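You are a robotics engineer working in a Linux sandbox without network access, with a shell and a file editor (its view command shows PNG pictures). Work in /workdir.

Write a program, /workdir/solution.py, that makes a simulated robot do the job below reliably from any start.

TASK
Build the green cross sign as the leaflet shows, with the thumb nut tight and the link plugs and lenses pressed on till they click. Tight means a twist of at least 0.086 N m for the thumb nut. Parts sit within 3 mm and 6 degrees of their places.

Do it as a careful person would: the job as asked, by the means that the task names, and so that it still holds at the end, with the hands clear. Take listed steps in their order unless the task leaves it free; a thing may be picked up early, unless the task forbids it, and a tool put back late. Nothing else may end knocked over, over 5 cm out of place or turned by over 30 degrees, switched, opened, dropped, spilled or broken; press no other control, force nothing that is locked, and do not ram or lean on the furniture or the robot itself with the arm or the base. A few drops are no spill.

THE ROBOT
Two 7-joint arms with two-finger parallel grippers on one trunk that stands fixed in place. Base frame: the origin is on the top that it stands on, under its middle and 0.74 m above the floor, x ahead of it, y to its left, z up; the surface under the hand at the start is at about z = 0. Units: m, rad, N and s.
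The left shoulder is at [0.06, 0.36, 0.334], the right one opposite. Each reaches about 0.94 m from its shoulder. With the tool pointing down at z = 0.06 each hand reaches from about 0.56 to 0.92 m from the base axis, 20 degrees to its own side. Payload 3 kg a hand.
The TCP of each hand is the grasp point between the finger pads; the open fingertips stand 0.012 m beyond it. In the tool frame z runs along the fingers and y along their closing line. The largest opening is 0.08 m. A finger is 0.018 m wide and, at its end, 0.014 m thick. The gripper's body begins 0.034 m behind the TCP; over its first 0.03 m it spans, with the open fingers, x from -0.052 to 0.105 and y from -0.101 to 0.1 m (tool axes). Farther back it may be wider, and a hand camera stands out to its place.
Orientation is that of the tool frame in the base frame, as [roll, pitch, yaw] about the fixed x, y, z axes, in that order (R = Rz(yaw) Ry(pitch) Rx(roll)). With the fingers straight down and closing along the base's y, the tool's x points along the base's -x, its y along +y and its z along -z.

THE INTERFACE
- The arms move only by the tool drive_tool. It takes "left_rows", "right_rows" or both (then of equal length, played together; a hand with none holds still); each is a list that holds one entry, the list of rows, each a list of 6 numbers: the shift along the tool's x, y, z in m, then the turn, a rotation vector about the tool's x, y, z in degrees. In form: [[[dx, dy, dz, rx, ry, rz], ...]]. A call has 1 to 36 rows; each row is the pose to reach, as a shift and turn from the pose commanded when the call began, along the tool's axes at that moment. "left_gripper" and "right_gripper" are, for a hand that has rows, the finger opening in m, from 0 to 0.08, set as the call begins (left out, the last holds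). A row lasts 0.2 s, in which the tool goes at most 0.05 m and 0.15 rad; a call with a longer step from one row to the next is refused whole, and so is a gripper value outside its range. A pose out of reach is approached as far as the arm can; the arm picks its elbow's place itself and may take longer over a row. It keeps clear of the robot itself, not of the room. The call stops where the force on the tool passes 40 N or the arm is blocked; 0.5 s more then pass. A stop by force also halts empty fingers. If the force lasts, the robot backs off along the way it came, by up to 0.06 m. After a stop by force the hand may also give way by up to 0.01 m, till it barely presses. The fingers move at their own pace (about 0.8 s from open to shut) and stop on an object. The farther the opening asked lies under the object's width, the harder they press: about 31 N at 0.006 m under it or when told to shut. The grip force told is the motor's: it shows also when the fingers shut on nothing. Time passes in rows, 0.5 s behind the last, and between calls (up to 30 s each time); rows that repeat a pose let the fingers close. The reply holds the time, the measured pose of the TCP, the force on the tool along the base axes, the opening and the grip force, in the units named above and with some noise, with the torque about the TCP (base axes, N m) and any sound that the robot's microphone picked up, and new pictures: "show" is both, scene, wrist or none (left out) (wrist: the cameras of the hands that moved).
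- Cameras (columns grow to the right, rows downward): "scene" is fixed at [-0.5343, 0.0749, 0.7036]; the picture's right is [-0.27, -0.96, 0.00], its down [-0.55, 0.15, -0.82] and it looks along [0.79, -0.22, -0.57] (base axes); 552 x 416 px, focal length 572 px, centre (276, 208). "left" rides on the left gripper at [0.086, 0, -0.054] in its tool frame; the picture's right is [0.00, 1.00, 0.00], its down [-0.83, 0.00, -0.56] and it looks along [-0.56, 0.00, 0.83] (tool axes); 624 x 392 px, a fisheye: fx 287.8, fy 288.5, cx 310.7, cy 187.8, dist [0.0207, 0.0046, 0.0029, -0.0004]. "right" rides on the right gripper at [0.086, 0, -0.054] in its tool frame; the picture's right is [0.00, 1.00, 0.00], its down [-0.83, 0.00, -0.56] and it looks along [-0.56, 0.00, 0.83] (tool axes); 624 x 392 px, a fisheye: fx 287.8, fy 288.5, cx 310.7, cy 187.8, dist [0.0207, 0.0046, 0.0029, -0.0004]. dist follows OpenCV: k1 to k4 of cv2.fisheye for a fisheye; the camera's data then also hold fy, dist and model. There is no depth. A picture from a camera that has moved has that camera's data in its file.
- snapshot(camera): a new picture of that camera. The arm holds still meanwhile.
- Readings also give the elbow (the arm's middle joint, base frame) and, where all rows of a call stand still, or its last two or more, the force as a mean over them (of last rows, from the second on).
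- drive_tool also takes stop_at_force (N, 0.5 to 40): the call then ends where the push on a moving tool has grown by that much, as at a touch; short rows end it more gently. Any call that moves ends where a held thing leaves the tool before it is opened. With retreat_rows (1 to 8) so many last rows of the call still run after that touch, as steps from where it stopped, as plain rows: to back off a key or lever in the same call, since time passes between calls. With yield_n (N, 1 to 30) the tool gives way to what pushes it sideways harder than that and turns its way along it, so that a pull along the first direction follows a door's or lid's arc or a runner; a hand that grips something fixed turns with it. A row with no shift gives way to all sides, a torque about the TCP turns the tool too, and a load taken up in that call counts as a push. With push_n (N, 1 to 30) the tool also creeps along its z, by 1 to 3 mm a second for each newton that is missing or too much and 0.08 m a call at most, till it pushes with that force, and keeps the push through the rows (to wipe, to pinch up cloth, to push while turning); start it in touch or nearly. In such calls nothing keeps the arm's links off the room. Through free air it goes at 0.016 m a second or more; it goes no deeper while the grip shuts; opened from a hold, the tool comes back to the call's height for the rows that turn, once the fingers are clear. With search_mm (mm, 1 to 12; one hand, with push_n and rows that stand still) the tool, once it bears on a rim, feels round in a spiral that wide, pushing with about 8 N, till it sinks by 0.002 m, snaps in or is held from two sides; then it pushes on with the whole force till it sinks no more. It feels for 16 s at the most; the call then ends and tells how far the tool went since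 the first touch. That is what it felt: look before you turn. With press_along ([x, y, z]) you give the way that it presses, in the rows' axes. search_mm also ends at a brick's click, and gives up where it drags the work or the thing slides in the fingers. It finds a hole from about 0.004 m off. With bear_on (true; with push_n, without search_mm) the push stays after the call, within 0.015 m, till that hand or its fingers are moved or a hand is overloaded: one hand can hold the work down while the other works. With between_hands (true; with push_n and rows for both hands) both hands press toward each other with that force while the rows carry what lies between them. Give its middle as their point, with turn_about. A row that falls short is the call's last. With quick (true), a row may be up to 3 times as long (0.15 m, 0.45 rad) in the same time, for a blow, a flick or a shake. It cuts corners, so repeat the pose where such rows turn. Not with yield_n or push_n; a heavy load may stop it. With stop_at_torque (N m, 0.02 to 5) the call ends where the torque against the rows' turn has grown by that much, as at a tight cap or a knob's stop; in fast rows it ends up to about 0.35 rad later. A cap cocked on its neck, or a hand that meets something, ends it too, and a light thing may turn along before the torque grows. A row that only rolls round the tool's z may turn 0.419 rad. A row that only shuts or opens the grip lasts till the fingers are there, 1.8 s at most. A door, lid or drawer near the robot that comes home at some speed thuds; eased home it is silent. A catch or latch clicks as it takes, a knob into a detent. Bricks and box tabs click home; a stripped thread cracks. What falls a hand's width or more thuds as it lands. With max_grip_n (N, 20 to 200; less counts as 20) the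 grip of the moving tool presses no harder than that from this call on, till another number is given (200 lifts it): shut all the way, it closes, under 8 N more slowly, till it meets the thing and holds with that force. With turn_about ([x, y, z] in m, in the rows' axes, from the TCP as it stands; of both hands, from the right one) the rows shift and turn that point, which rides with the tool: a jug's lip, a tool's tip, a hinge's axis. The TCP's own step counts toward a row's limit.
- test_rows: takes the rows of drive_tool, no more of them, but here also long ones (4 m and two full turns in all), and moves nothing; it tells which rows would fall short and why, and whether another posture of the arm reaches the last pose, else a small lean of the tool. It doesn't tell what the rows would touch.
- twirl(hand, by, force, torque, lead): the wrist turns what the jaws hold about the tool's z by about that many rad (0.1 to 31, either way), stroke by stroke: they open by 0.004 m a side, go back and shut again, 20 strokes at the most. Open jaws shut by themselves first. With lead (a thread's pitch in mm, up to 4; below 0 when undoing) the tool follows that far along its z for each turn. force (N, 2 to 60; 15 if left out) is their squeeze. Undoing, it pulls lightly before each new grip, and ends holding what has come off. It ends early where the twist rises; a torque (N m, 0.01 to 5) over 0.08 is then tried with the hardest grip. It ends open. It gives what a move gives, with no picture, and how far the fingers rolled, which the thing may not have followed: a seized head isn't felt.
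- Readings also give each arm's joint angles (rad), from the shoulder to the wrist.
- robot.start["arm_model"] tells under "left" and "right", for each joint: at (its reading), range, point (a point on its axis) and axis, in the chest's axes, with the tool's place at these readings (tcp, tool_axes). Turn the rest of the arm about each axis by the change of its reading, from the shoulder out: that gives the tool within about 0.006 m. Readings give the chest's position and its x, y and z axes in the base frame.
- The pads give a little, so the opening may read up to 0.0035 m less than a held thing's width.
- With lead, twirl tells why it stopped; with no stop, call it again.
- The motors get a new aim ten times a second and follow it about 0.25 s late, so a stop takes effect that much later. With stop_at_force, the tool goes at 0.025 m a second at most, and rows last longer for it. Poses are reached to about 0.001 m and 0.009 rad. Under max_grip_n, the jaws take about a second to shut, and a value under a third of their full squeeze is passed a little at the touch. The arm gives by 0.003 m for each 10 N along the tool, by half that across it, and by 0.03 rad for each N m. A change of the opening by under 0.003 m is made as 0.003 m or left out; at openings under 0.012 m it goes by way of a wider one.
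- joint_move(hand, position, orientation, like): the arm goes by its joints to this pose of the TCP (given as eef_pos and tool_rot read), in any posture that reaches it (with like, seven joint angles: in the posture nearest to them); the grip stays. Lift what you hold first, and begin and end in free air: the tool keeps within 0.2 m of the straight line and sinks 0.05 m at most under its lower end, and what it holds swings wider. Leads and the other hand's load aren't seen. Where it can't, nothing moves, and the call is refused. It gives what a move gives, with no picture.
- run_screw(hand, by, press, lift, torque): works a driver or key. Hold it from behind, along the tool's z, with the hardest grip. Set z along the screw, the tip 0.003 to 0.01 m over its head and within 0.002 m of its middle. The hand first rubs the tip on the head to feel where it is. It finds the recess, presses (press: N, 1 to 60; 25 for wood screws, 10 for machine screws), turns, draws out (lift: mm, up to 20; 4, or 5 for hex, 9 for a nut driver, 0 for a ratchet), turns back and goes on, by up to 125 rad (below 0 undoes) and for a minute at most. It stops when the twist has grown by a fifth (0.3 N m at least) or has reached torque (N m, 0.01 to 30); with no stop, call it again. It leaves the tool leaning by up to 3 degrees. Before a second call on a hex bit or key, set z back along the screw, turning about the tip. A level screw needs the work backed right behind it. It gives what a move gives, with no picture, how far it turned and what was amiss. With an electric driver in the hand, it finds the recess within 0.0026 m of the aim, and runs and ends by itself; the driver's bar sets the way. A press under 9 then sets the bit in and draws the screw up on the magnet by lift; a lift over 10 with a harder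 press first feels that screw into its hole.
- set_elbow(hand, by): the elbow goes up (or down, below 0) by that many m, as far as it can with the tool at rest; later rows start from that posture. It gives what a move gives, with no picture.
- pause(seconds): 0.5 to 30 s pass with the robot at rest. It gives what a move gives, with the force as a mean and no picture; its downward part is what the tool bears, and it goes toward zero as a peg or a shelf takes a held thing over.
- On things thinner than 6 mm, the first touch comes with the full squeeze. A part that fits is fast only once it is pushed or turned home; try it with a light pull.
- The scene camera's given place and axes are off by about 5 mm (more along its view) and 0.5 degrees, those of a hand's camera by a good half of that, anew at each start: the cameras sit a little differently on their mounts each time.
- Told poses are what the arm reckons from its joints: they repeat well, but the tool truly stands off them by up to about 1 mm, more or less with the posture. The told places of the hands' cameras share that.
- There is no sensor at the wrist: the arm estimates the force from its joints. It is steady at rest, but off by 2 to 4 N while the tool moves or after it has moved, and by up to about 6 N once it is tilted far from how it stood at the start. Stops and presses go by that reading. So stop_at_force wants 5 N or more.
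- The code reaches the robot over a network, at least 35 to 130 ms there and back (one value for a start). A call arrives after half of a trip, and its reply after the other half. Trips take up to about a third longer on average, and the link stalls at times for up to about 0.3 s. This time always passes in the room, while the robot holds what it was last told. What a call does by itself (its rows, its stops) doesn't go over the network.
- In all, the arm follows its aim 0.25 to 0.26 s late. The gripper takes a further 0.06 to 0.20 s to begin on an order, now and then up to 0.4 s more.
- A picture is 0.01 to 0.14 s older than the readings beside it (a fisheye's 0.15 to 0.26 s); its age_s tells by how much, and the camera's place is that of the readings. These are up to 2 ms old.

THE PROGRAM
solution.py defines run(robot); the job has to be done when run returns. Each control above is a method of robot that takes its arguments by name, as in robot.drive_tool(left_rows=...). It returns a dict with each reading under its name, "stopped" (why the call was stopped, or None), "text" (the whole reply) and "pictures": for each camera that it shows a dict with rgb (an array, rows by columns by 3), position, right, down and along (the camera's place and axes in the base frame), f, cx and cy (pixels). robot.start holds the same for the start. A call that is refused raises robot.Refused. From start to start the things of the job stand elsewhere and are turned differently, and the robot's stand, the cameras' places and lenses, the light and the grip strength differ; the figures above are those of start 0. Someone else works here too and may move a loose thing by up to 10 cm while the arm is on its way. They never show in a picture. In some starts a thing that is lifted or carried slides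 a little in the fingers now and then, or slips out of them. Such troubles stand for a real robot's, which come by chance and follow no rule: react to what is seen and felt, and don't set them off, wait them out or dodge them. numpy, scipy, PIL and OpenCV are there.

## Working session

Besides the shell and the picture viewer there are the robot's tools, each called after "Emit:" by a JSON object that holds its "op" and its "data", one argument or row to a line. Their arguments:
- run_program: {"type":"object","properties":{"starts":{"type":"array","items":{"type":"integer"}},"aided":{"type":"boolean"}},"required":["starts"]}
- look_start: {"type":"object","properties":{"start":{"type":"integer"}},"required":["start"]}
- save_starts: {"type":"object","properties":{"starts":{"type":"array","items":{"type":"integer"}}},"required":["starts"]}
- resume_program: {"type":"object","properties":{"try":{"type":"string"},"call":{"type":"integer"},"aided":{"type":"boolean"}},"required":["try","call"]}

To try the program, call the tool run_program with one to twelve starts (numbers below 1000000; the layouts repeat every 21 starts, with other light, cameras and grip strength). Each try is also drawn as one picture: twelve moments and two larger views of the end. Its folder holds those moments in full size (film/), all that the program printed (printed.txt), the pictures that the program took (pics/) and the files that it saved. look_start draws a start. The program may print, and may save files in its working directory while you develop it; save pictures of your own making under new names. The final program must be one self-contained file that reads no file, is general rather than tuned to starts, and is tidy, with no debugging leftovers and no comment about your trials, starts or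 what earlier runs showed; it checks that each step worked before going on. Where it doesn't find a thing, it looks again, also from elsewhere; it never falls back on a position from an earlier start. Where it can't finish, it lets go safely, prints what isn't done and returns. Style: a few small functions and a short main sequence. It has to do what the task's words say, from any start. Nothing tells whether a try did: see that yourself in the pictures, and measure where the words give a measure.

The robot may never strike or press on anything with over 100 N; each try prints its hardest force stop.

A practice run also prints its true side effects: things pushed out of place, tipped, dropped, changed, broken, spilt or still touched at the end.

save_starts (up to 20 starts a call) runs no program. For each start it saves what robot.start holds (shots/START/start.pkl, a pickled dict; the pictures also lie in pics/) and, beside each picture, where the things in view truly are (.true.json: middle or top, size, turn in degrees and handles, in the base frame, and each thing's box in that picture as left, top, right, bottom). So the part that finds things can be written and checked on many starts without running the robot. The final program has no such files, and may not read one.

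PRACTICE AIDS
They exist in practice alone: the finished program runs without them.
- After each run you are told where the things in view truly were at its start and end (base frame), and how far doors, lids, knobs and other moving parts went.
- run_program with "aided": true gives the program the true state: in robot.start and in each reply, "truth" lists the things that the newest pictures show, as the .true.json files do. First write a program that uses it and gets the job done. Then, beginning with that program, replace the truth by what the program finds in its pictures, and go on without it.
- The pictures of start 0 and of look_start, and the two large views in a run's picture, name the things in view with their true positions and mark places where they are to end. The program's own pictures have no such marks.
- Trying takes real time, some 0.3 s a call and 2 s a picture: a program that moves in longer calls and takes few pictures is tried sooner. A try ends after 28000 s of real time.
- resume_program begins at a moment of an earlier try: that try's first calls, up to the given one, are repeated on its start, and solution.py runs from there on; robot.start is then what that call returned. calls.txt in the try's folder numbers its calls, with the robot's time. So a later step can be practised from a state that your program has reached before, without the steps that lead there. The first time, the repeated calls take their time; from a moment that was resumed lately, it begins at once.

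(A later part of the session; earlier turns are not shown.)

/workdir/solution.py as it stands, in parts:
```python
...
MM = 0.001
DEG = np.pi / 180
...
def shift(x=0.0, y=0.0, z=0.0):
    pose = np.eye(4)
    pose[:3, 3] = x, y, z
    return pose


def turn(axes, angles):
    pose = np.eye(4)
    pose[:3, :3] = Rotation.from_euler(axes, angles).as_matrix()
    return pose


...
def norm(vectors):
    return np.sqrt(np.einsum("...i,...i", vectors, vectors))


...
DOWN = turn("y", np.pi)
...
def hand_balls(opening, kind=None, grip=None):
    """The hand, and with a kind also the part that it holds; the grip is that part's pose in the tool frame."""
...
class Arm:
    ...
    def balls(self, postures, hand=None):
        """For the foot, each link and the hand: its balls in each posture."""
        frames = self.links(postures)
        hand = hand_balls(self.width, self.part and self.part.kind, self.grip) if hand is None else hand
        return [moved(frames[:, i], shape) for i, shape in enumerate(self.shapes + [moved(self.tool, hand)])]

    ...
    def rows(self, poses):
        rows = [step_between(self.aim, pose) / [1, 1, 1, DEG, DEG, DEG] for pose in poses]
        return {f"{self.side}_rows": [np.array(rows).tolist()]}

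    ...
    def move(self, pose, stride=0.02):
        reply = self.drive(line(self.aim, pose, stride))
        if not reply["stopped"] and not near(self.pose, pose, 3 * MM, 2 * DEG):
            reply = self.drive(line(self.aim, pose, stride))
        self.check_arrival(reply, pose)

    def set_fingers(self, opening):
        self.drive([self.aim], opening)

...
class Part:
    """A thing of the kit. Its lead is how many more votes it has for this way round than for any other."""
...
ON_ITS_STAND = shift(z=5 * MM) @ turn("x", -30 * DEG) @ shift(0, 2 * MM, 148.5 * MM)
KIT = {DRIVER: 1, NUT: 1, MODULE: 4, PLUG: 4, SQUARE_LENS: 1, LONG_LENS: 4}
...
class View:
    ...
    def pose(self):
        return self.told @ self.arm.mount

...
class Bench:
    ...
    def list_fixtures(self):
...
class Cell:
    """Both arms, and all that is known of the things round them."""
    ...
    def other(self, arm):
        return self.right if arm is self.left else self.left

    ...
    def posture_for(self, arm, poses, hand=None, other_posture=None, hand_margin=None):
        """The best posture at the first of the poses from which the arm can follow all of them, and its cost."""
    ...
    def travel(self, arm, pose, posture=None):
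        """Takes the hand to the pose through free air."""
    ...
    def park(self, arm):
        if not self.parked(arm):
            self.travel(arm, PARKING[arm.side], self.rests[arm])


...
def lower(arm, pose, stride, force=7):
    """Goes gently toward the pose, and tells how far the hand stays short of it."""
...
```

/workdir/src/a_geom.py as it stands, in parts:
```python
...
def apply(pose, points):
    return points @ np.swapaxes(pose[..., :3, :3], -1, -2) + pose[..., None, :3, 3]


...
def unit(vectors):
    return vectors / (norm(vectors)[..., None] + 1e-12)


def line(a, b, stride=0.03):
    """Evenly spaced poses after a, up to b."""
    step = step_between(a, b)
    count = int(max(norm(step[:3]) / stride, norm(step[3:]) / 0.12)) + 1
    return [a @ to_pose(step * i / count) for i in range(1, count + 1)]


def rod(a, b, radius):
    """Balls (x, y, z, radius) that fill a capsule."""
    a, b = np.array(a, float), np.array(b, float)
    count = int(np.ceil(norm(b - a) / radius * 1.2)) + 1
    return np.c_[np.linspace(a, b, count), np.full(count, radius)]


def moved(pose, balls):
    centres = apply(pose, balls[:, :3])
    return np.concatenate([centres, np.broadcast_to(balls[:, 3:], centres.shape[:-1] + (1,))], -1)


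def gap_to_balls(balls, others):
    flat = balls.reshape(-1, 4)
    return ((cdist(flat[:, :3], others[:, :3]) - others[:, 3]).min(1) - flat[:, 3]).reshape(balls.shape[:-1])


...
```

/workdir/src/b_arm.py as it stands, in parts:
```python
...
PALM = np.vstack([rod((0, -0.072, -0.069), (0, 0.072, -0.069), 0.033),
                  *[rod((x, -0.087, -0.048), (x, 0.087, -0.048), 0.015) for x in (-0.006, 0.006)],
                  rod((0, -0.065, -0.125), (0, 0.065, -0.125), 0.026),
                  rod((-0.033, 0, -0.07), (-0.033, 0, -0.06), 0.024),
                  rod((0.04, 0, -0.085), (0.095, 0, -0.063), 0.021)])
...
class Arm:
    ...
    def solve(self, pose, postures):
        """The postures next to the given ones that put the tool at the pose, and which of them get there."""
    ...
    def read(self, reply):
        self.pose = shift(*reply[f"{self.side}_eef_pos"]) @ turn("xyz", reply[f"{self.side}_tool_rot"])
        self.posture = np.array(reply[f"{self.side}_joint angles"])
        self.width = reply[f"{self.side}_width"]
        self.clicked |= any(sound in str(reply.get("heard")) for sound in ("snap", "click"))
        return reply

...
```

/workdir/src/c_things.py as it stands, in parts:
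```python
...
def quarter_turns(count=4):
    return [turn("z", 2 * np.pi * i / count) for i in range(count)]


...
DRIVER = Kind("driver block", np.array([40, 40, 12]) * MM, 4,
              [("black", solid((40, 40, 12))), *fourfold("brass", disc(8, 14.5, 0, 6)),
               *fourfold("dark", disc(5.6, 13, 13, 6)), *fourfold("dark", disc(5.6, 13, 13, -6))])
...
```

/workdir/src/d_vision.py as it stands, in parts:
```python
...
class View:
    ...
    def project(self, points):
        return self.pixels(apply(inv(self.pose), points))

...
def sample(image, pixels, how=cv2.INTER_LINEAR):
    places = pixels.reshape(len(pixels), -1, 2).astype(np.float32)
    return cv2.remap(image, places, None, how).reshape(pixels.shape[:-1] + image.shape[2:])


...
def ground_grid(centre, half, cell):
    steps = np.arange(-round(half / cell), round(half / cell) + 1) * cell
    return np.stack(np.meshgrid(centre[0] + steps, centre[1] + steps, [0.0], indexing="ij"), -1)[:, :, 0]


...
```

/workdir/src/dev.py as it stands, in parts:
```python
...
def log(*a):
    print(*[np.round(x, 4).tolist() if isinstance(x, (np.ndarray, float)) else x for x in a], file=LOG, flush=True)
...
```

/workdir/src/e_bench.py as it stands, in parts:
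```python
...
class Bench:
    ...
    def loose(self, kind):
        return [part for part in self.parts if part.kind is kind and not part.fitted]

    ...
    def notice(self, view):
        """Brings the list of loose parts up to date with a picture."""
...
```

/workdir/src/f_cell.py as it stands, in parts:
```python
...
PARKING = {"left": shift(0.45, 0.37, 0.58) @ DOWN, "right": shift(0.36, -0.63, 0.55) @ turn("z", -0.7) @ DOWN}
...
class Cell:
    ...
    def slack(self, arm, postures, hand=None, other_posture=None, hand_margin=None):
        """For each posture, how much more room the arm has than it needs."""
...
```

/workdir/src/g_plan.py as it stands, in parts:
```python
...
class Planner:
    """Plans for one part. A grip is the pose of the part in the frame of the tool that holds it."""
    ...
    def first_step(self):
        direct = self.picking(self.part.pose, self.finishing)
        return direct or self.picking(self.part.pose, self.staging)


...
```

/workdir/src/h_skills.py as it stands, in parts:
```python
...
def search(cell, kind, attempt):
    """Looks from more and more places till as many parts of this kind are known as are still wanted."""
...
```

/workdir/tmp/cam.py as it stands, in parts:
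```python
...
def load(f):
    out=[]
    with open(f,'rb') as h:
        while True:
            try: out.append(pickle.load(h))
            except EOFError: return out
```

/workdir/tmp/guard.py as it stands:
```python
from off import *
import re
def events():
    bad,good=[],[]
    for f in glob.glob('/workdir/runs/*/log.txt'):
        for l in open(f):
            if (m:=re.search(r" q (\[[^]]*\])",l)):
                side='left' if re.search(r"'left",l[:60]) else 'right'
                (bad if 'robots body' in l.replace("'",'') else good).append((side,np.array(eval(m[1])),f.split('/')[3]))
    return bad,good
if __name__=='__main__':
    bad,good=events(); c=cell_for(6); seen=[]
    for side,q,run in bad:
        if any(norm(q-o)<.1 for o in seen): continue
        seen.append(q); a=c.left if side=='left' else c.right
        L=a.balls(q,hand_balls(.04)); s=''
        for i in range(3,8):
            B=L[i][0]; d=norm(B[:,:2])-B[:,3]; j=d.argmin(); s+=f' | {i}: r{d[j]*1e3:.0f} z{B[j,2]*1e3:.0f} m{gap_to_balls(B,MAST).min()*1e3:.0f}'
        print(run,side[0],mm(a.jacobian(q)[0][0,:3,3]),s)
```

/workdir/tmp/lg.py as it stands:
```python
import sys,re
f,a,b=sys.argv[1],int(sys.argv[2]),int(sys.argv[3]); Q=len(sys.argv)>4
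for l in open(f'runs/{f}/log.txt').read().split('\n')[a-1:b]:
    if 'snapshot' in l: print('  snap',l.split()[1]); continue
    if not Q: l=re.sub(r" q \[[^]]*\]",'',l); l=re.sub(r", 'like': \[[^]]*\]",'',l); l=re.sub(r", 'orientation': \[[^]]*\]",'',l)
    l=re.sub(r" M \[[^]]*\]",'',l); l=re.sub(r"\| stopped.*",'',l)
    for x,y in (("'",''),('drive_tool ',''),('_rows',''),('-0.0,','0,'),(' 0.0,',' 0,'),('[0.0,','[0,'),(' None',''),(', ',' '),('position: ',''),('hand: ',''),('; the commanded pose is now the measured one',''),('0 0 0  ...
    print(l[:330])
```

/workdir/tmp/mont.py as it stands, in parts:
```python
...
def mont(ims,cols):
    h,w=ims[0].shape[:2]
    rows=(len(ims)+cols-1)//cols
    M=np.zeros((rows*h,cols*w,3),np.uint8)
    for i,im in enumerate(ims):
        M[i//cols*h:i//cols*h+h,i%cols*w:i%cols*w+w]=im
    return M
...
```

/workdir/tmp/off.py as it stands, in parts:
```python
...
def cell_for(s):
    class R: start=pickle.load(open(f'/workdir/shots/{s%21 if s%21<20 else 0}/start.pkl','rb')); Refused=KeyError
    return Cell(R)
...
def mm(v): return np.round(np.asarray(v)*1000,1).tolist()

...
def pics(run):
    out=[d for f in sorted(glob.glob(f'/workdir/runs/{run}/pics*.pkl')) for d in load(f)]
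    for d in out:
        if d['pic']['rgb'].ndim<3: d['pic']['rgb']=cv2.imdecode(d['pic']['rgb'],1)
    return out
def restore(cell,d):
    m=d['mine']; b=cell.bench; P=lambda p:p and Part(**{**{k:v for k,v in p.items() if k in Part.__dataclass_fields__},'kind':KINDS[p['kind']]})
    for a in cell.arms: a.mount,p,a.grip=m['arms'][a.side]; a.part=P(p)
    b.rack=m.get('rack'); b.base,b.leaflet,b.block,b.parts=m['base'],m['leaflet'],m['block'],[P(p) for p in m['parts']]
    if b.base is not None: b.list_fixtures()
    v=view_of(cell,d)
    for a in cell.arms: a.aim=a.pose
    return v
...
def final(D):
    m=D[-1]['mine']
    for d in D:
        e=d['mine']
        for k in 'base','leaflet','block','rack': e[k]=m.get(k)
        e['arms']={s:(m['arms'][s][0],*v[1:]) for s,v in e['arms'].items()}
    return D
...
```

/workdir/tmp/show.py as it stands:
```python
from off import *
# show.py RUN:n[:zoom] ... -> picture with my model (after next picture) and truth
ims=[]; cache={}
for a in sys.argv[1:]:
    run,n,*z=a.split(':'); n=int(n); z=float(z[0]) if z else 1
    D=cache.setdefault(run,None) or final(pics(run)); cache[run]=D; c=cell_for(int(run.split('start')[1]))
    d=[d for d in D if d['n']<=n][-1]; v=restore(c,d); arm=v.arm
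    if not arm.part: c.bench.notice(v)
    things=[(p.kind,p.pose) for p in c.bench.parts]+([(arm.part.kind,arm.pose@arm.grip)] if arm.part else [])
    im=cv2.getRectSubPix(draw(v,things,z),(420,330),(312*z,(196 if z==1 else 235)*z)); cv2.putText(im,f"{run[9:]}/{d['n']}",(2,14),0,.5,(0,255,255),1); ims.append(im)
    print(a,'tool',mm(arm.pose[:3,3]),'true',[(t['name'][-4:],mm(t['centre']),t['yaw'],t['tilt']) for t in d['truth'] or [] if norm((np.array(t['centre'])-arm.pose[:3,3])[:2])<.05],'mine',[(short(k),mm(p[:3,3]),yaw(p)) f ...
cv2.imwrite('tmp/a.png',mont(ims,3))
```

View /workdir/tmp/a.png

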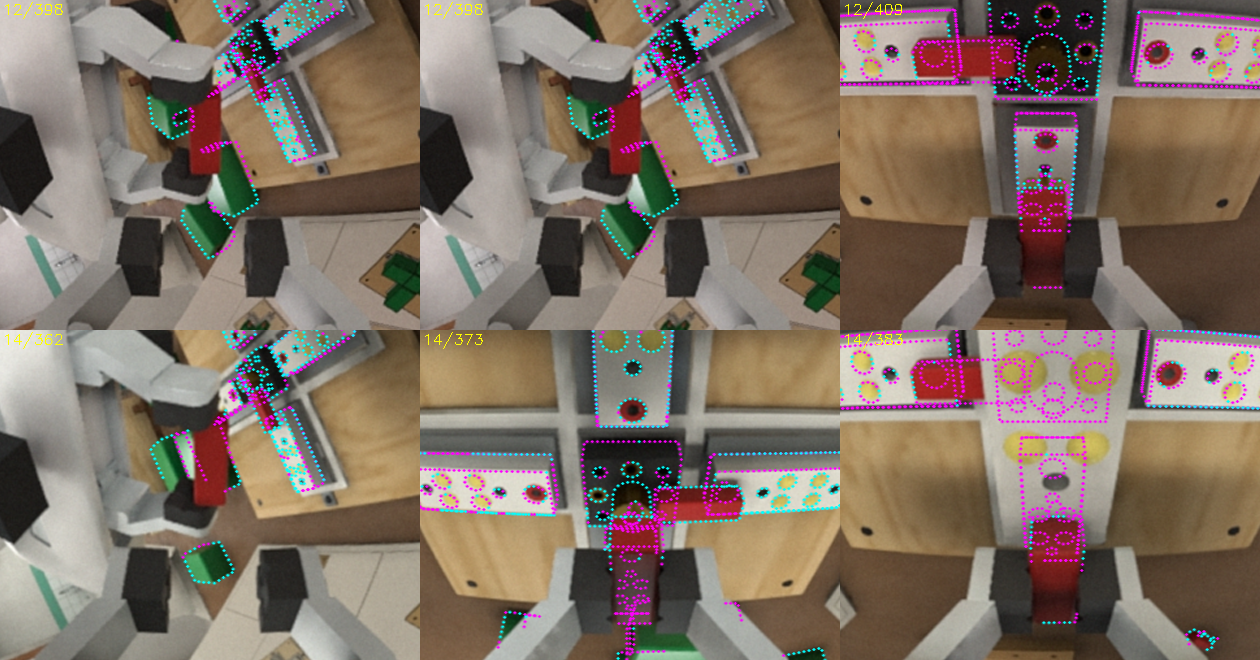

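```bash
cd /workdir && grep -n "^# 37[6-9] \|^# 26[34] " runs/018_start14/log.txt | sed 's/.* q \[[^]]*\]//' | cut -c1-520; cat > tmp/t.py <<'E'
import glob,re
for f in sorted(glob.glob('runs/01[568]*/log.txt')):
    L=open(f).read().split('\n'); kind=''; out=[]
    for i,l in enumerate(L):
        if l.startswith('>> grip'): kind=l.split()[3]
        if l.startswith('>> short') and kind in('plug','lens'):
            s=kind[0]; z0=None
            for m in L[i-1:i+7]:
                if '_gripper' in m or 'SETBACK' in m: break
                if m.startswith('#') and ('stop_at' in m or 'push_n' in m):
                    z=eval(re.search(r'-> (\[[^]]*\])',m)[1])[2]; z0=z0 or z-float(l.split()[2])
                    s+=f" {'S' if 'push_n' in m else ''}{(z-z0)*1e3:.1f}{'*'*('heard' in m)}"
            out.append(s)
    if out: print(f[5:-8],' | '.join(out))
E
python3 tmp/t.py
```

```text
 stopped in row 3 (left hand): it sank and bears again, or is held from two sides; the commanded pose is now the measured one the left tool went since the first touch: [0.0009, 0.0003, -0.0035] | heard: snap | stopped in row 3 (left hand): it sank and bears again, or is held from two sides; the commanded pose is now the measured one
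 stopped in row 16 (left hand): the force on the tool changed by as much as was asked; the commanded pose now lies on the row's line, as far along as the tool got stopped in row 16 (left hand): the force on the tool changed by as much as was asked; the commanded pose now lies on the row's line, as far along as the tool got
 stopped in row 3 (left hand): it sank and bears again, or is held from two sides; the commanded pose is now the measured one the left tool went since the first touch: [-0.0003, 0.0002, -0.0052] | stopped in row 3 (left hand): it sank and bears again, or is held from two sides; the commanded pose is now the measured one
 stopped in row 18 (left hand): the force on the tool changed by as much as was asked; the commanded pose now lies on the row's line, as far along as the tool got stopped in row 18 (left hand): the force on the tool changed by as much as was asked; the commanded pose now lies on the row's line, as far along as the tool got
 stopped in row 20 (left hand): the force on the tool changed by as much as was asked; the commanded pose now lies on the row's line, as far along as the tool got stopped in row 20 (left hand): the force on the tool changed by as much as was asked; the commanded pose now lies on the row's line, as far along as the tool got
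 None 
015_start0 p 10.2 S4.8 S3.4* | p 2.9 S1.7 | p 10.5 S2.8 S-0.3 | l 1.4 S-0.1* | l 1.5 S0.2* | l 4.5 S1.3* S1.2 | l 2.5 S0.9* | l 1.3 S-0.7
015_start1 p 5.8 S2.3 S0.6 | p 8.8 S0.8 S-1.1 | p 6.0 S1.1 S-1.0* | p 6.6 S6.2 S4.1 | l 27.8 S17.6 S4.9 | l 1.0 S0.0* | l 1.7 S0.3*
015_start10 p 7.3 S6.9 S6.1 | p 6.3 S2.2 S1.8 | p 8.5 S0.8 S-1.0* | l 1.2 S-0.1* | l 2.5 S1.0*
016_start2 p 4.4 S3.2 -0.8* | p 2.0 -1.2* | p 1.7 -1.4* | p 5.7 S0.4 -0.3 -1.6* | l 1.1 -0.3* | l 1.1 -0.1* | l 1.2 -0.2* | l 1.6 0.1* | l 1.3 0.1*
016_start21 p 4.0 S-1.1* -1.2 | p 2.1 -1.6* | p 3.4 S-0.2* -0.7 | p 3.4 S-0.7* -1.2 | l 1.2 0.1* | l 1.0 -0.6* | l 1.3 0.1* | l 1.6 0.4* | l 2.1 0.7*
016_start22 p 2.5 S-0.4* -0.7 | p 5.3 S-1.5* -1.6 | p 4.0 S0.2 -1.0* | p 6.9 S0.0 -1.5* | l 0.7 -0.3* | l 1.5 0.0* | l 1.5 0.1* | l 1.3 0.0* | l 1.3 -0.1*
016_start26 p 7.6 S0.2* -0.1 | p 6.0 S0.6 -1.0* | p 6.6 S0.3 -0.5* | p 6.8 S-0.4 -0.8 -1.0* | l 1.5 0.5* | l 1.3 0.1* | l 1.2 -0.1* | l 1.6 0.2* | l 1.1 -0.2*
016_start3 p 3.3 S-0.4* -0.7 | p 5.2 S-0.8* -1.0 | p 3.9 S-0.2* -0.5 | p 3.9 S0.6 -1.3* | l 1.3 -0.1* | l 1.3 0.1* | l 4.2 S2.2 0.4* | l 0.6 -0.3*
016_start7 p 6.2 S1.1 -0.6* | p 5.6 S-0.3 -1.1* | p 4.6 S1.0 -0.5* | p 3.8 S0.9 0.6 0.4 | p 0.5 -0.2* | l 1.2 -0.3* | l 3.4 S0.0* 0.0 | l 1.8 0.6* | l 0.9 0.0* | l 1.3 -0.2*
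018_start12 p 4.6 S0.2 -1.1 -1.7* | p 4.4 S1.1 0.0 -0.1 | p 24.2 S23.5 | p 12.9 S12.9 | p 25.1 S25.1 | p 12.6 S12.7 | p 24.9 S24.7 | p 25.4 S25.0
018_start13 p 7.4 S0.6 -0.8* | p 6.2 S-0.8* -1.0 | p 6.9 S-0.6* -1.1 | p 2.0 -1.0* | l 1.4 0.1* | l 1.4 0.0* | l 13.5 S3.6 1.7* | l 4.1 S1.2 -0.4* | l 1.3 0.0*
018_start14 p 6.0 S0.1* -0.4 | p 6.2 S1.0 -0.3 -0.7 | p 24.8 S24.5 | p 11.7 S11.5
018_start15 p 5.5 S0.4 -1.3* | p 1.8 -1.3* | p 5.2 S0.1 -2.6* | p 2.6 S-1.3* -1.6 | l 1.0 -0.1* | l 1.3 0.0* | l 1.2 0.1* | l 1.3 0.2* | l 1.2 -0.1*
018_start18 p 6.4 S0.7 -0.9* | p 5.6 S0.4 0.2 -1.1*
```

```bash
cd /workdir && cat > tmp/resume.py <<'E'

import glob
def restored(robot, run, n):
    best = None
    for f in sorted(glob.glob(f'/workdir/runs/{run}/pics*.pkl')):
        with open(f, 'rb') as h:
            while True:
                try: d = pickle.load(h)
                except EOFError: break
                if d['n'] <= n: best = d['mine']
    K = {k.name: k for k in KIT}; m = best; cell = Cell(robot); b = cell.bench
    P = lambda p: p and Part(**{**{k: v for k, v in p.items() if k in Part.__dataclass_fields__}, 'kind': K[p['kind']]})
    for a in cell.arms: a.mount, p, a.grip = m['arms'][a.side]; a.part = P(p)
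    b.rack = m['rack']; b.base, b.leaflet, b.block, b.parts = m['base'], m['leaflet'], m['block'], [P(p) for p in m['parts']]
    b.list_fixtures()
    return cell
E
cat > tmp/x.py <<'E'
def _run(robot):
    cell = restored(robot, '018_start14', 378); arm = cell.left
    def tell(s):
        r = robot.snapshot(camera='left'); print(s, arm.clicked, arm.pose[:3,3].round(4), [(t['name'][-4:], t['centre'], t['yaw'], t['tilt']) for t in r['truth'] if norm(np.array(t['centre'])[:2]-arm.pose[:2,3])<.045 and t['name']!='thumb nut'])
    tell('held'); seat = arm.pose @ arm.grip
    arm.part = None; arm.set_fingers(0.018); tell('open')
    arm.move(shift(z=0.015) @ arm.aim); arm.set_fingers(0); top = arm.aim
    for x in 0, 0.008, -0.008:
        arm.move(top @ shift(x)); lower(arm, shift(z=-0.028) @ arm.aim, 0.8 * MM, 30); tell(f'pressed {x}'); arm.move(top @ shift(x))
E
cat src/[a-z]_*.py src/dev.py tmp/resume.py tmp/x.py > solution.py; grep -c . runs/018_start14/calls.txt; grep -c REFUSED runs/018_start14/log.txt; grep " 742.5 s" runs/018_start14/calls.txt;  grep " 849.1 s" runs/018_start12/calls.txt
```

```text
392
7
371 742.5 s drive_tool
408 849.1 s drive_tool
```

Emit:
{"op": "resume_program", "data": {
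  "try": "018_start14",
  "call": 371,
  "aided": true
}}

```text
start 14: the program ran to its end; ended at 775 s after 17 calls; force stops 0; side effects: none; picture: runs/019_start14/film.png
truly, at the start (base frame, m): driver block middle [0.163, -0.122, 0.006], turned -51.0 degrees; light module middle [0.177, -0.048, 0.006], turned -58.0 degrees; light module middle [0.153, -0.244, 0.006], turned 100.0 degrees; light module middle [0.249, 0.174, 0.006], turned -77.0 degrees; light module middle [0.271, 0.081, 0.006], turned -122.0 degrees; thumb nut middle [0.273, -0.322, 0.007], turned -83.0 degrees; square lens middle [0.445, -0.376, 0.021], turned -53.0 degrees; link plug middle [0.043, -0.075, 0.006], turned -180.0 degrees; long lens middle [0.219, -0.399, 0.021], turned -164.0 degrees; link plug middle [0.305, -0.005, 0.006], turned 79.0 degrees; long lens middle [0.739, -0.268, 0.021], turned 140.0 degrees; link plug middle [0.069, 0.157, 0.006], turned 108.0 degrees; long lens middle [0.515, -0.269, 0.021], turned 36.0 degrees; link plug middle [0.225, 0.003, 0.006], turned 74.0 degrees; long lens middle [0.577, -0.346, 0.021], turned 46.0 degrees; sign leaflet middle [0.525, 0.046, 0.133], turned -46.0 degrees
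truly, at the end (base frame, m): driver block middle [0.358, -0.173, 0.028], turned 136.0 degrees; light module middle [0.407, -0.123, 0.028], turned 45.0 degrees; light module middle [0.308, -0.123, 0.028], turned 135.0 degrees; light module middle [0.308, -0.222, 0.028], turned -135.0 degrees; light module middle [0.408, -0.222, 0.028], turned -45.0 degrees; thumb nut middle [0.358, -0.173, 0.041], turned 140.0 degrees; square lens middle [0.445, -0.376, 0.021], turned -53.0 degrees; link plug middle [0.043, -0.075, 0.006], turned -180.0 degrees; long lens middle [0.219, -0.399, 0.021], turned -164.0 degrees; link plug middle [0.338, -0.152, 0.036], turned 135.0 degrees; long lens middle [0.739, -0.268, 0.021], turned 140.0 degrees; link plug middle [0.069, 0.157, 0.006], turned 108.0 degrees; long lens middle [0.515, -0.269, 0.021], turned 36.0 degrees; link plug middle [0.378, -0.153, 0.036], turned 45.0 degrees; long lens middle [0.577, -0.346, 0.021], turned 46.0 degrees; sign leaflet middle [0.525, 0.046, 0.133], turned -46.0 degrees
held False [ 0.3381 -0.1531  0.0526] [('lock', [0.358, -0.173, 0.028], 136.0, 0), ('dule', [0.308, -0.124, 0.033], 135.0, 9), ('plug', [0.338, -0.153, 0.036], 135.0, 3), ('plug', [0.378, -0.153, 0.036], 45.0, 0)]
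open False [ 0.338  -0.1531  0.0524] [('lock', [0.358, -0.173, 0.028], 136.0, 0), ('dule', [0.308, -0.123, 0.028], 135.0, 0), ('plug', [0.337, -0.152, 0.037], 135.0, 6), ('plug', [0.378, -0.153, 0.036], 45.0, 0)]
pressed 0 False [ 0.3394 -0.1543  0.0581] [('lock', [0.358, -0.173, 0.028], 136.0, 0), ('dule', [0.308, -0.123, 0.03], 135.0, 4), ('plug', [0.337, -0.153, 0.036], 135.0, 1), ('plug', [0.378, -0.153, 0.036], 45.0, 0)]
pressed 0.008 True [ 0.3336 -0.1493  0.0584] [('lock', [0.358, -0.173, 0.028], 136.0, 0), ('dule', [0.308, -0.123, 0.029], 135.0, 1), ('plug', [0.337, -0.152, 0.036], 135.0, 1), ('plug', [0.378, -0.153, 0.036], 45.0, 0)]
pressed -0.008 True [ 0.3444 -0.1596  0.0577] [('lock', [0.358, -0.173, 0.028], 136.0, 0), ('plug', [0.338, -0.152, 0.036], 135.0, 1), ('plug', [0.378, -0.153, 0.036], 45.0, 0)]
```

```bash
cd /workdir && python3 tmp/lg.py 018_start18 440 449 q | cut -c1-260; cat > tmp/t.py <<'E'
from off import *
D=final(pics('018_start17')); c=cell_for(17); V=[restore(c,d) for d in D]
for v in V: c.bench.notice(v)
for a in c.arms: a.posture=c.rests[a]; a.aim=a.pose=PARKING[a.side]
p=c.bench.loose(DRIVER)[0]; w=Planner(c,p).first_step(); a=w.arm; a.width=w.opening
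print(a.side,w.cost,w.posture.round(2),mm(w.path[0][:3,3]),np.round(w.path[0][:3,:3],2),c.slack(a,w.posture[None],hand_margin=.025))
for r in .03,.08,.22:
    q,ok=a.solve(shift(z=r)@w.path[0],w.posture[None]); print(r,ok,c.slack(a,q,hand_margin=.025))
E
OMP_NUM_THREADS=1 python3 tmp/t.py; OMP_NUM_THREADS=1 python3 tmp/show.py 018_start11:42:1.3 018_start11:47:1.3 018_start11:51:1.3 018_start11:55:1.3 018_start11:72:1.3 018_start8:75:1 | cut -c1-250
```

```text
# 371 728.8 {right: [0.0092 0 0.0254 0 0 0 7] stop_at_force: 7} -> [0.4155 -0.3565 0.028] F [1.5 0.3 -0.6] w 0.0509 0.1 q [1.524 0.831 -0.988 2.676 1.185 0.422 1.019] 
# 372 730.3 {right: [still 1] right_gripper: 0.0} -> [0.4156 -0.3566 0.0281] F [0.9 0 -0.3] w 0.036 44.8 q [1.527 0.834 -0.99 2.674 1.176 0.428 1.028] 
# 373 731.0 {right: [still 1]} -> [0.4156 -0.3566 0.0281] F [0.8 -0.1 -0.4] w 0.036 44.9 q [1.527 0.834 -0.99 2.674 1.176 0.428 1.028] 
  snap 374
# 375 732.0 {right: [-0.0092 0 -0.0254 0 0 0 2]} -> [0.4154 -0.3568 0.0553] F [1.7 0.6 -1.6] w 0.036 45.0 q [1.641 0.812 -1.126 2.716 1.093 0.485 1.073] 
# 376 733.2 {right: [0 0 -0.03 0 0 0 3]} -> [0.4155 -0.3462 0.0828] F [0.1 0.4 -2.4] w 0.036 44.7 q [1.782 0.805 -1.274 2.744 0.995 0.562 1.147] 
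# 377 733.9 {right: [still 1]} -> [0.4156 -0.3461 0.0826] F [0.2 0.5 -2.4] w 0.036 45.3 q [1.782 0.805 -1.272 2.742 0.995 0.562 1.147] 
  snap 378
>> grip link plug [-0.3 0.1 0.2 0 0.7 0.0] [0.39 7.2 0.72]
>> SETBACK the right arm finds no free way
left 1.6183871330753643 [ 0.96  0.52  0.55  2.22 -0.54  0.53  0.34] [68.2, -180.4, 70.5] [[ 0.03  1.   -0.  ]
 [ 1.   -0.03  0.  ]
 [ 0.   -0.   -1.  ]] [0.0032268]
0.03 [ True] [-0.00219748]
0.08 [ True] [-0.00532675]
0.22 [ True] [-0.00507524]
018_start11:42:1.3 tool [182.3, -117.2, 69.8] true [('lock', [181.0, -118.0, 6.0], -141.0, 0)] mine [('dri', [180.7, -118.1, 6.0], -141.2)]
018_start11:47:1.3 tool [180.7, -118.6, 13.2] true [('lock', [181.0, -119.0, 6.0], -141.0, 0)] mine [('dri', [180.8, -118.7, 6.1], -141.2)]
018_start11:51:1.3 tool [180.4, -118.0, 70.1] true [('lock', [181.0, -118.0, 56.0], -141.0, 1)] mine [('dri', [180.5, -118.1, 63.0], -141.2)]
018_start11:55:1.3 tool [352.0, -48.7, 83.2] true [('lock', [355.0, -51.0, 70.0], -136.0, 15)] mine [('dri', [353.5, -50.2, 73.7], -135.4)]
018_start11:72:1.3 tool [346.0, -55.8, 81.0] true [('lock', [351.0, -55.0, 68.0], -90.0, 18)] mine [('dri', [349.2, -55.8, 73.2], -90.3)]
018_start8:75:1 tool [240.7, -173.1, 82.2] true [('lock', [240.0, -173.0, 75.0], -45.0, 0)] mine [('dri', [240.9, -173.3, 74.5], -45.0)]
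```

View /workdir/tmp/a.png

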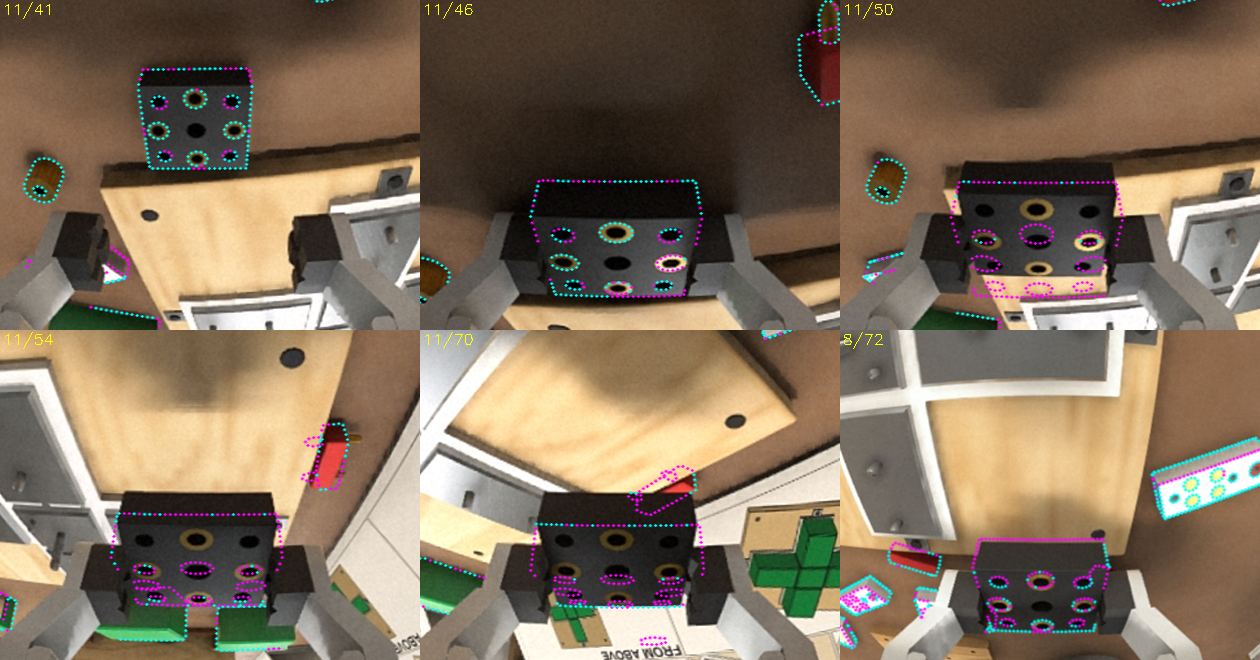

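```bash
cd /workdir && cat > tmp/x.py <<'E'
def _run(robot):
    cell=Cell(robot); b=cell.bench; out=[]
    for a in cell.arms: a.move(shift(z=max(0,0.36-a.pose[2,3]))@a.pose); a.set_fingers(0.0)
    b.base=shift(.358,-.1725,.006)@turn('z',45*DEG); b.leaflet=shift(.555,.015)@turn('z',-44*DEG)@shift(y=-.0965)@ON_ITS_STAND; b.list_fixtures()
    b.fixtures.append((shift(.4,-.2,0),(2,2,.06)))
    for a in cell.arms:
        cell.park(cell.other(a)); s=1 if a is cell.left else -1
        for frm in (-100,-60,0):
            for z in (.05,.09,.13,.17,.22,.28,.34,.4,.47,.55,.63):
                poses=[shift(0,0,z)@turn('z',s*frm*DEG)@shift(r)@turn('y',90*DEG)@DOWN@turn('z',sp) for sp in [np.pi] for r in np.arange(.13,-.049,-.005)]
                try:
                    for sp in (0,np.pi,np.pi/2,-np.pi/2):
                        P=[p@turn('z',sp) for p in poses]; q,_=cell.posture_for(a,[P[0]],hand_margin=.01)
                        if q is not None: break
                    cell.travel(a,P[0],q); r=robot.r.test_rows(**a.rows(P))
                except (robot.Refused,Setback) as e: continue
                import re
                m=re.search(r'\(row (\d+): ([^;]*); short by ([\d.]+)',r['text'])
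                print(a.side[0],frm,z,m and (round(135-5*int(m[1])+1e3*float(m[3])),m[2][-14:]),end=' | ')
E
cat src/[a-z]_*.py src/dev.py tmp/x.py > solution.py; cat > tmp/t.py <<'E'
from guard import *
bad,good=events(); c=cell_for(6)
for side,a in (('left',c.left),('right',c.right)):
    Q=np.array([q for s,q,_ in good if s==side]); L=a.balls(Q,hand_balls(.04))
    for i in range(4,8):
        B=L[i].reshape(-1,4); d=norm(B[:,:2])-B[:,3]
        print(side,i,[int(1e3*d[abs(B[:,2]-z)<.025].min(initial=.999)) for z in np.arange(.1,.7,.05)])
E
OMP_NUM_THREADS=1 python3 tmp/t.py
```

```text
left 4 [999, 999, 999, 999, 276, 123, 5, -4, -13, 13, 62, 86]
left 5 [999, 43, 18, 13, 7, 4, -3, -3, 11, 42, 45, 129]
left 6 [134, 64, 56, 23, 10, -1, 109, 125, 115, 98, 209, 248]
left 7 [45, 45, 53, 25, 55, 99, 135, 136, 243, 292, 381, 411]
right 4 [999, 999, 999, 283, 183, 142, 26, 16, 11, 8, 23, 58]
right 5 [999, 263, 57, 49, 47, 40, 37, 27, 38, 61, 93, 98]
right 6 [333, 51, 46, 45, 60, 82, 87, 93, 96, 100, 215, 180]
right 7 [27, 21, 51, 80, 20, 66, 65, 60, 227, 238, 275, 640]
```

Emit:
{"op": "run_program", "data": {
  "starts": [13],
  "aided": true
}}

```text
start 13: the program ran to its end; ended at 65 s after 64 calls; force stops 0; side effects: none; picture: runs/020_start13/film.png
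truly, at the start (base frame, m): driver block middle [0.171, -0.106, 0.006], turned -41.0 degrees; light module middle [0.267, -0.002, 0.006], turned 134.0 degrees; light module middle [0.18, -0.307, 0.006], turned -126.0 degrees; light module middle [0.257, 0.189, 0.006], turned -65.0 degrees; light module middle [0.329, 0.159, 0.006], turned -127.0 degrees; thumb nut middle [0.188, 0.175, 0.007], turned 136.0 degrees; square lens middle [0.302, -0.499, 0.021], turned 72.0 degrees; link plug middle [0.181, -0.004, 0.006], turned -137.0 degrees; long lens middle [0.491, -0.293, 0.021], turned 131.0 degrees; link plug middle [0.327, 0.049, 0.006], turned -141.0 degrees; long lens middle [0.554, -0.376, 0.021], turned 34.0 degrees; link plug middle [0.239, -0.074, 0.006], turned -104.0 degrees; long lens middle [0.574, -0.236, 0.021], turned 62.0 degrees; link plug middle [0.133, -0.187, 0.006], turned 75.0 degrees; long lens middle [0.633, -0.298, 0.021], turned 46.0 degrees; sign leaflet middle [0.551, 0.021, 0.133], turned -45.0 degrees
truly, at the end (base frame, m): driver block middle [0.171, -0.106, 0.006], turned -41.0 degrees; light module middle [0.267, -0.002, 0.006], turned 134.0 degrees; light module middle [0.18, -0.307, 0.006], turned -126.0 degrees; light module middle [0.257, 0.189, 0.006], turned -65.0 degrees; light module middle [0.329, 0.159, 0.006], turned -127.0 degrees; thumb nut middle [0.188, 0.175, 0.007], turned 136.0 degrees; square lens middle [0.302, -0.499, 0.021], turned 72.0 degrees; link plug middle [0.181, -0.004, 0.006], turned -137.0 degrees; long lens middle [0.491, -0.293, 0.021], turned 131.0 degrees; link plug middle [0.327, 0.049, 0.006], turned -141.0 degrees; long lens middle [0.554, -0.376, 0.021], turned 34.0 degrees; link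 plug middle [0.239, -0.074, 0.006], turned -104.0 degrees; long lens middle [0.574, -0.236, 0.021], turned 62.0 degrees; link plug middle [0.133, -0.187, 0.006], turned 75.0 degrees; long lens middle [0.633, -0.298, 0.021], turned 46.0 degrees
l -60 0.55 None | solution.py:1423: UserWarning: Gimbal lock detected. Setting third angle to zero since it is not possible to uniquely determine all angles.
  cell.travel(a,P[0],q); r=robot.r.test_rows(**a.rows(P))
l 0 0.13 (28, "e robot's body") | l 0 0.17 (18, "e robot's body") | l 0 0.22 (8, "e robot's body") | l 0 0.28 (-6, "e robot's body") | l 0 0.34 (-19, "e robot's body") | l 0 0.4 (-32, "e robot's body") | l 0 0.47 None | l 0 0.55 None | l 0 0.63 None | r -60 0.47 None | r -60 0.55 None | r 0 0.22 (8, "e robot's body") | r 0 0.28 (-6, "e robot's body") | r 0 0.34 (-19, "e robot's body") | r 0 0.4 (-32, "e robot's body") | r 0 0.47 None | r 0 0.55 None | r 0 0.63 None |
```

```bash
cd /workdir && cat > tmp/t.py <<'E'
from guard import *
T=pickle.load(open('runs/014_start0/tests.pkl','rb')); c=cell_for(0)
for t in T:
    m=re.search(r'\(row (\d+): ([^;]*); short by ([\d.]+)',t['text'])
    if m and 'body' in m[2] and t['t']>=35:
        r=.24-.005*int(m[1])+float(m[3]); P=t['poses'][0].copy(); C=np.array([.06,-.36]); P[:2,3]=C+unit(P[:2,3]-C)*r
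        H=moved(P,hand_balls(.03)); d=norm(H[:,:2]-C)-H[:,3]; j=d.argmin(); f=d[len(PALM):].min()
        print(t['frm'],t['rel'],t['t'],t['ro'],f'r{r*1e3:.0f} near{d[j]*1e3:.0f} z{H[j,2]*1e3:.0f} f{f*1e3:.0f} g{gap_to_balls(H,c.trunk).min()*1e3:.0f}',end=' | ')
bad,good=events()
M=np.vstack([rod((-.003,y,.1),(-.135,y,.7),.028) for y in (-.012,.012)])
print()
for name,S in (('bad',bad),('good',good)):
  for side,a in (('left',c.left),('right',c.right)):
    Q=np.unique(np.array([q for s,q,_ in S if s==side]).round(2),axis=0); L=a.balls(Q,hand_balls(.04)); G=np.array([gap_to_balls(L[i],M).min(1) for i in range(4,8)]).T
    print(name,side,(G*1e3).astype(int).tolist() if name=='bad' else (np.sort(G,0)[:12:2].T*1e3).astype(int).tolist())
E
OMP_NUM_THREADS=1 python3 tmp/t.py
```

```text
20 0 35 0 r154 near91 z118 f142 g-9 | 20 0 50 0 r128 near94 z125 f116 g-5 | 20 0 65 0 r100 near88 z14 f88 g-3 | 20 30 50 0 r131 near99 z125 f107 g-0 | 20 -30 50 0 r131 near99 z125 f107 g-0 | 40 0 35 0 r155 near92 z118 f143 g-8 | 40 0 50 0 r129 near95 z125 f117 g-4 | 40 0 65 0 r101 near89 z14 f89 g-2 | 40 30 50 0 r131 near99 z125 f107 g-0 | 40 -30 50 0 r131 near99 z125 f107 g-0 | 70 0 35 0 r154 near91 z118 f142 g-9 | 70 0 50 0 r128 near94 z125 f116 g-5 | 70 0 65 0 r100 near88 z14 f88 g-3 | 70 -30 50 0 r131 near99 z125 f107 g-0 | 40 45 35 20 r134 near106 z82 f106 g5 | 40 45 35 -20 r177 near101 z112 f150 g-1 | 
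bad left [[185, 21, 107, 43], [142, 88, 173, 107], [143, 87, 173, 106]]
bad right [[430, 376, 324, 279], [461, 306, 239, 216], [202, 60, 19, -5], [210, 53, 18, -11], [190, 54, 17, -10], [190, 54, 16, -12], [173, 56, 22, -3], [166, 55, 24, -1], [110, 66, 84, 4], [110, 66, 84, 4], [123, 69, 83, 3]]
good left [[11, 19, 20, 24, 26, 28], [12, 12, 13, 15, 15, 15], [6, 28, 31, 32, 33, 33], [1, 4, 5, 6, 8, 10]]
good right [[51, 62, 63, 63, 67, 70], [44, 53, 54, 55, 55, 56], [16, 21, 24, 26, 29, 35], [-12, -4, -3, -1, 3, 4]]
```

```bash
cd /workdir && cat > tmp/t.py <<'E'
from off import *
ims=[]
def ortho(v,P,half,z,n=400):
    g=ground_grid((0,0),half,2*half/(n-1))[:n,:n]+[0,0,z]; return np.ascontiguousarray(sample(v.raw,v.project(apply(P,g)),cv2.INTER_CUBIC)[...,::-1])
for run,n in (('018_start12',114),('018_start14',279),('018_start14',291)):
    D=final(pics(run)); c=cell_for(1); v=restore(c,[d for d in D if d['n']==n][0]); b=c.bench
    q=min(quarter_turns(),key=lambda q:norm((b.base@q@shift(.1,.1))[:3,3]-v.arm.pose[:3,3]))
    im=ortho(v,b.base@q@shift(.1,.1),.05,.006); k=int((.133-.05)/.1*399); cv2.line(im,(k,0),(k,399),(0,255,255),1); cv2.line(im,(0,k),(399,k),(0,255,255),1); ims.append(im)
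D=final(pics('018_start11')); v=restore(c,[d for d in D if d['n']==41][0]); c.bench.notice(v); im=ortho(v,c.bench.loose(DRIVER)[0].pose,.025,.006); im=(255*(im/255)**.5).astype(np.uint8)
for x in range(0,400,40): cv2.line(im,(x,0),(x,399),(0,160,160),1)
ims.append(im)
v=restore(c,[d for d in D if d['n']<30][-1]); 
for z in (.010,.016):
    im=ortho(v,c.bench.base@shift(.06,0),.066,z)
    for x in range(0,130,10): k=int((x+6)/132*399); cv2.line(im,(60,k),(75,k),(0,0,255),1)
    for x in range(-40,41,10): k=int((x+66)/132*399); cv2.line(im,(k,385),(k,399),(0,0,255),1)
    ims.append(im)
cv2.imwrite('tmp/a.png',mont(ims,3))
E
OMP_NUM_THREADS=1 python3 tmp/t.py
```

```text
(no output)
```

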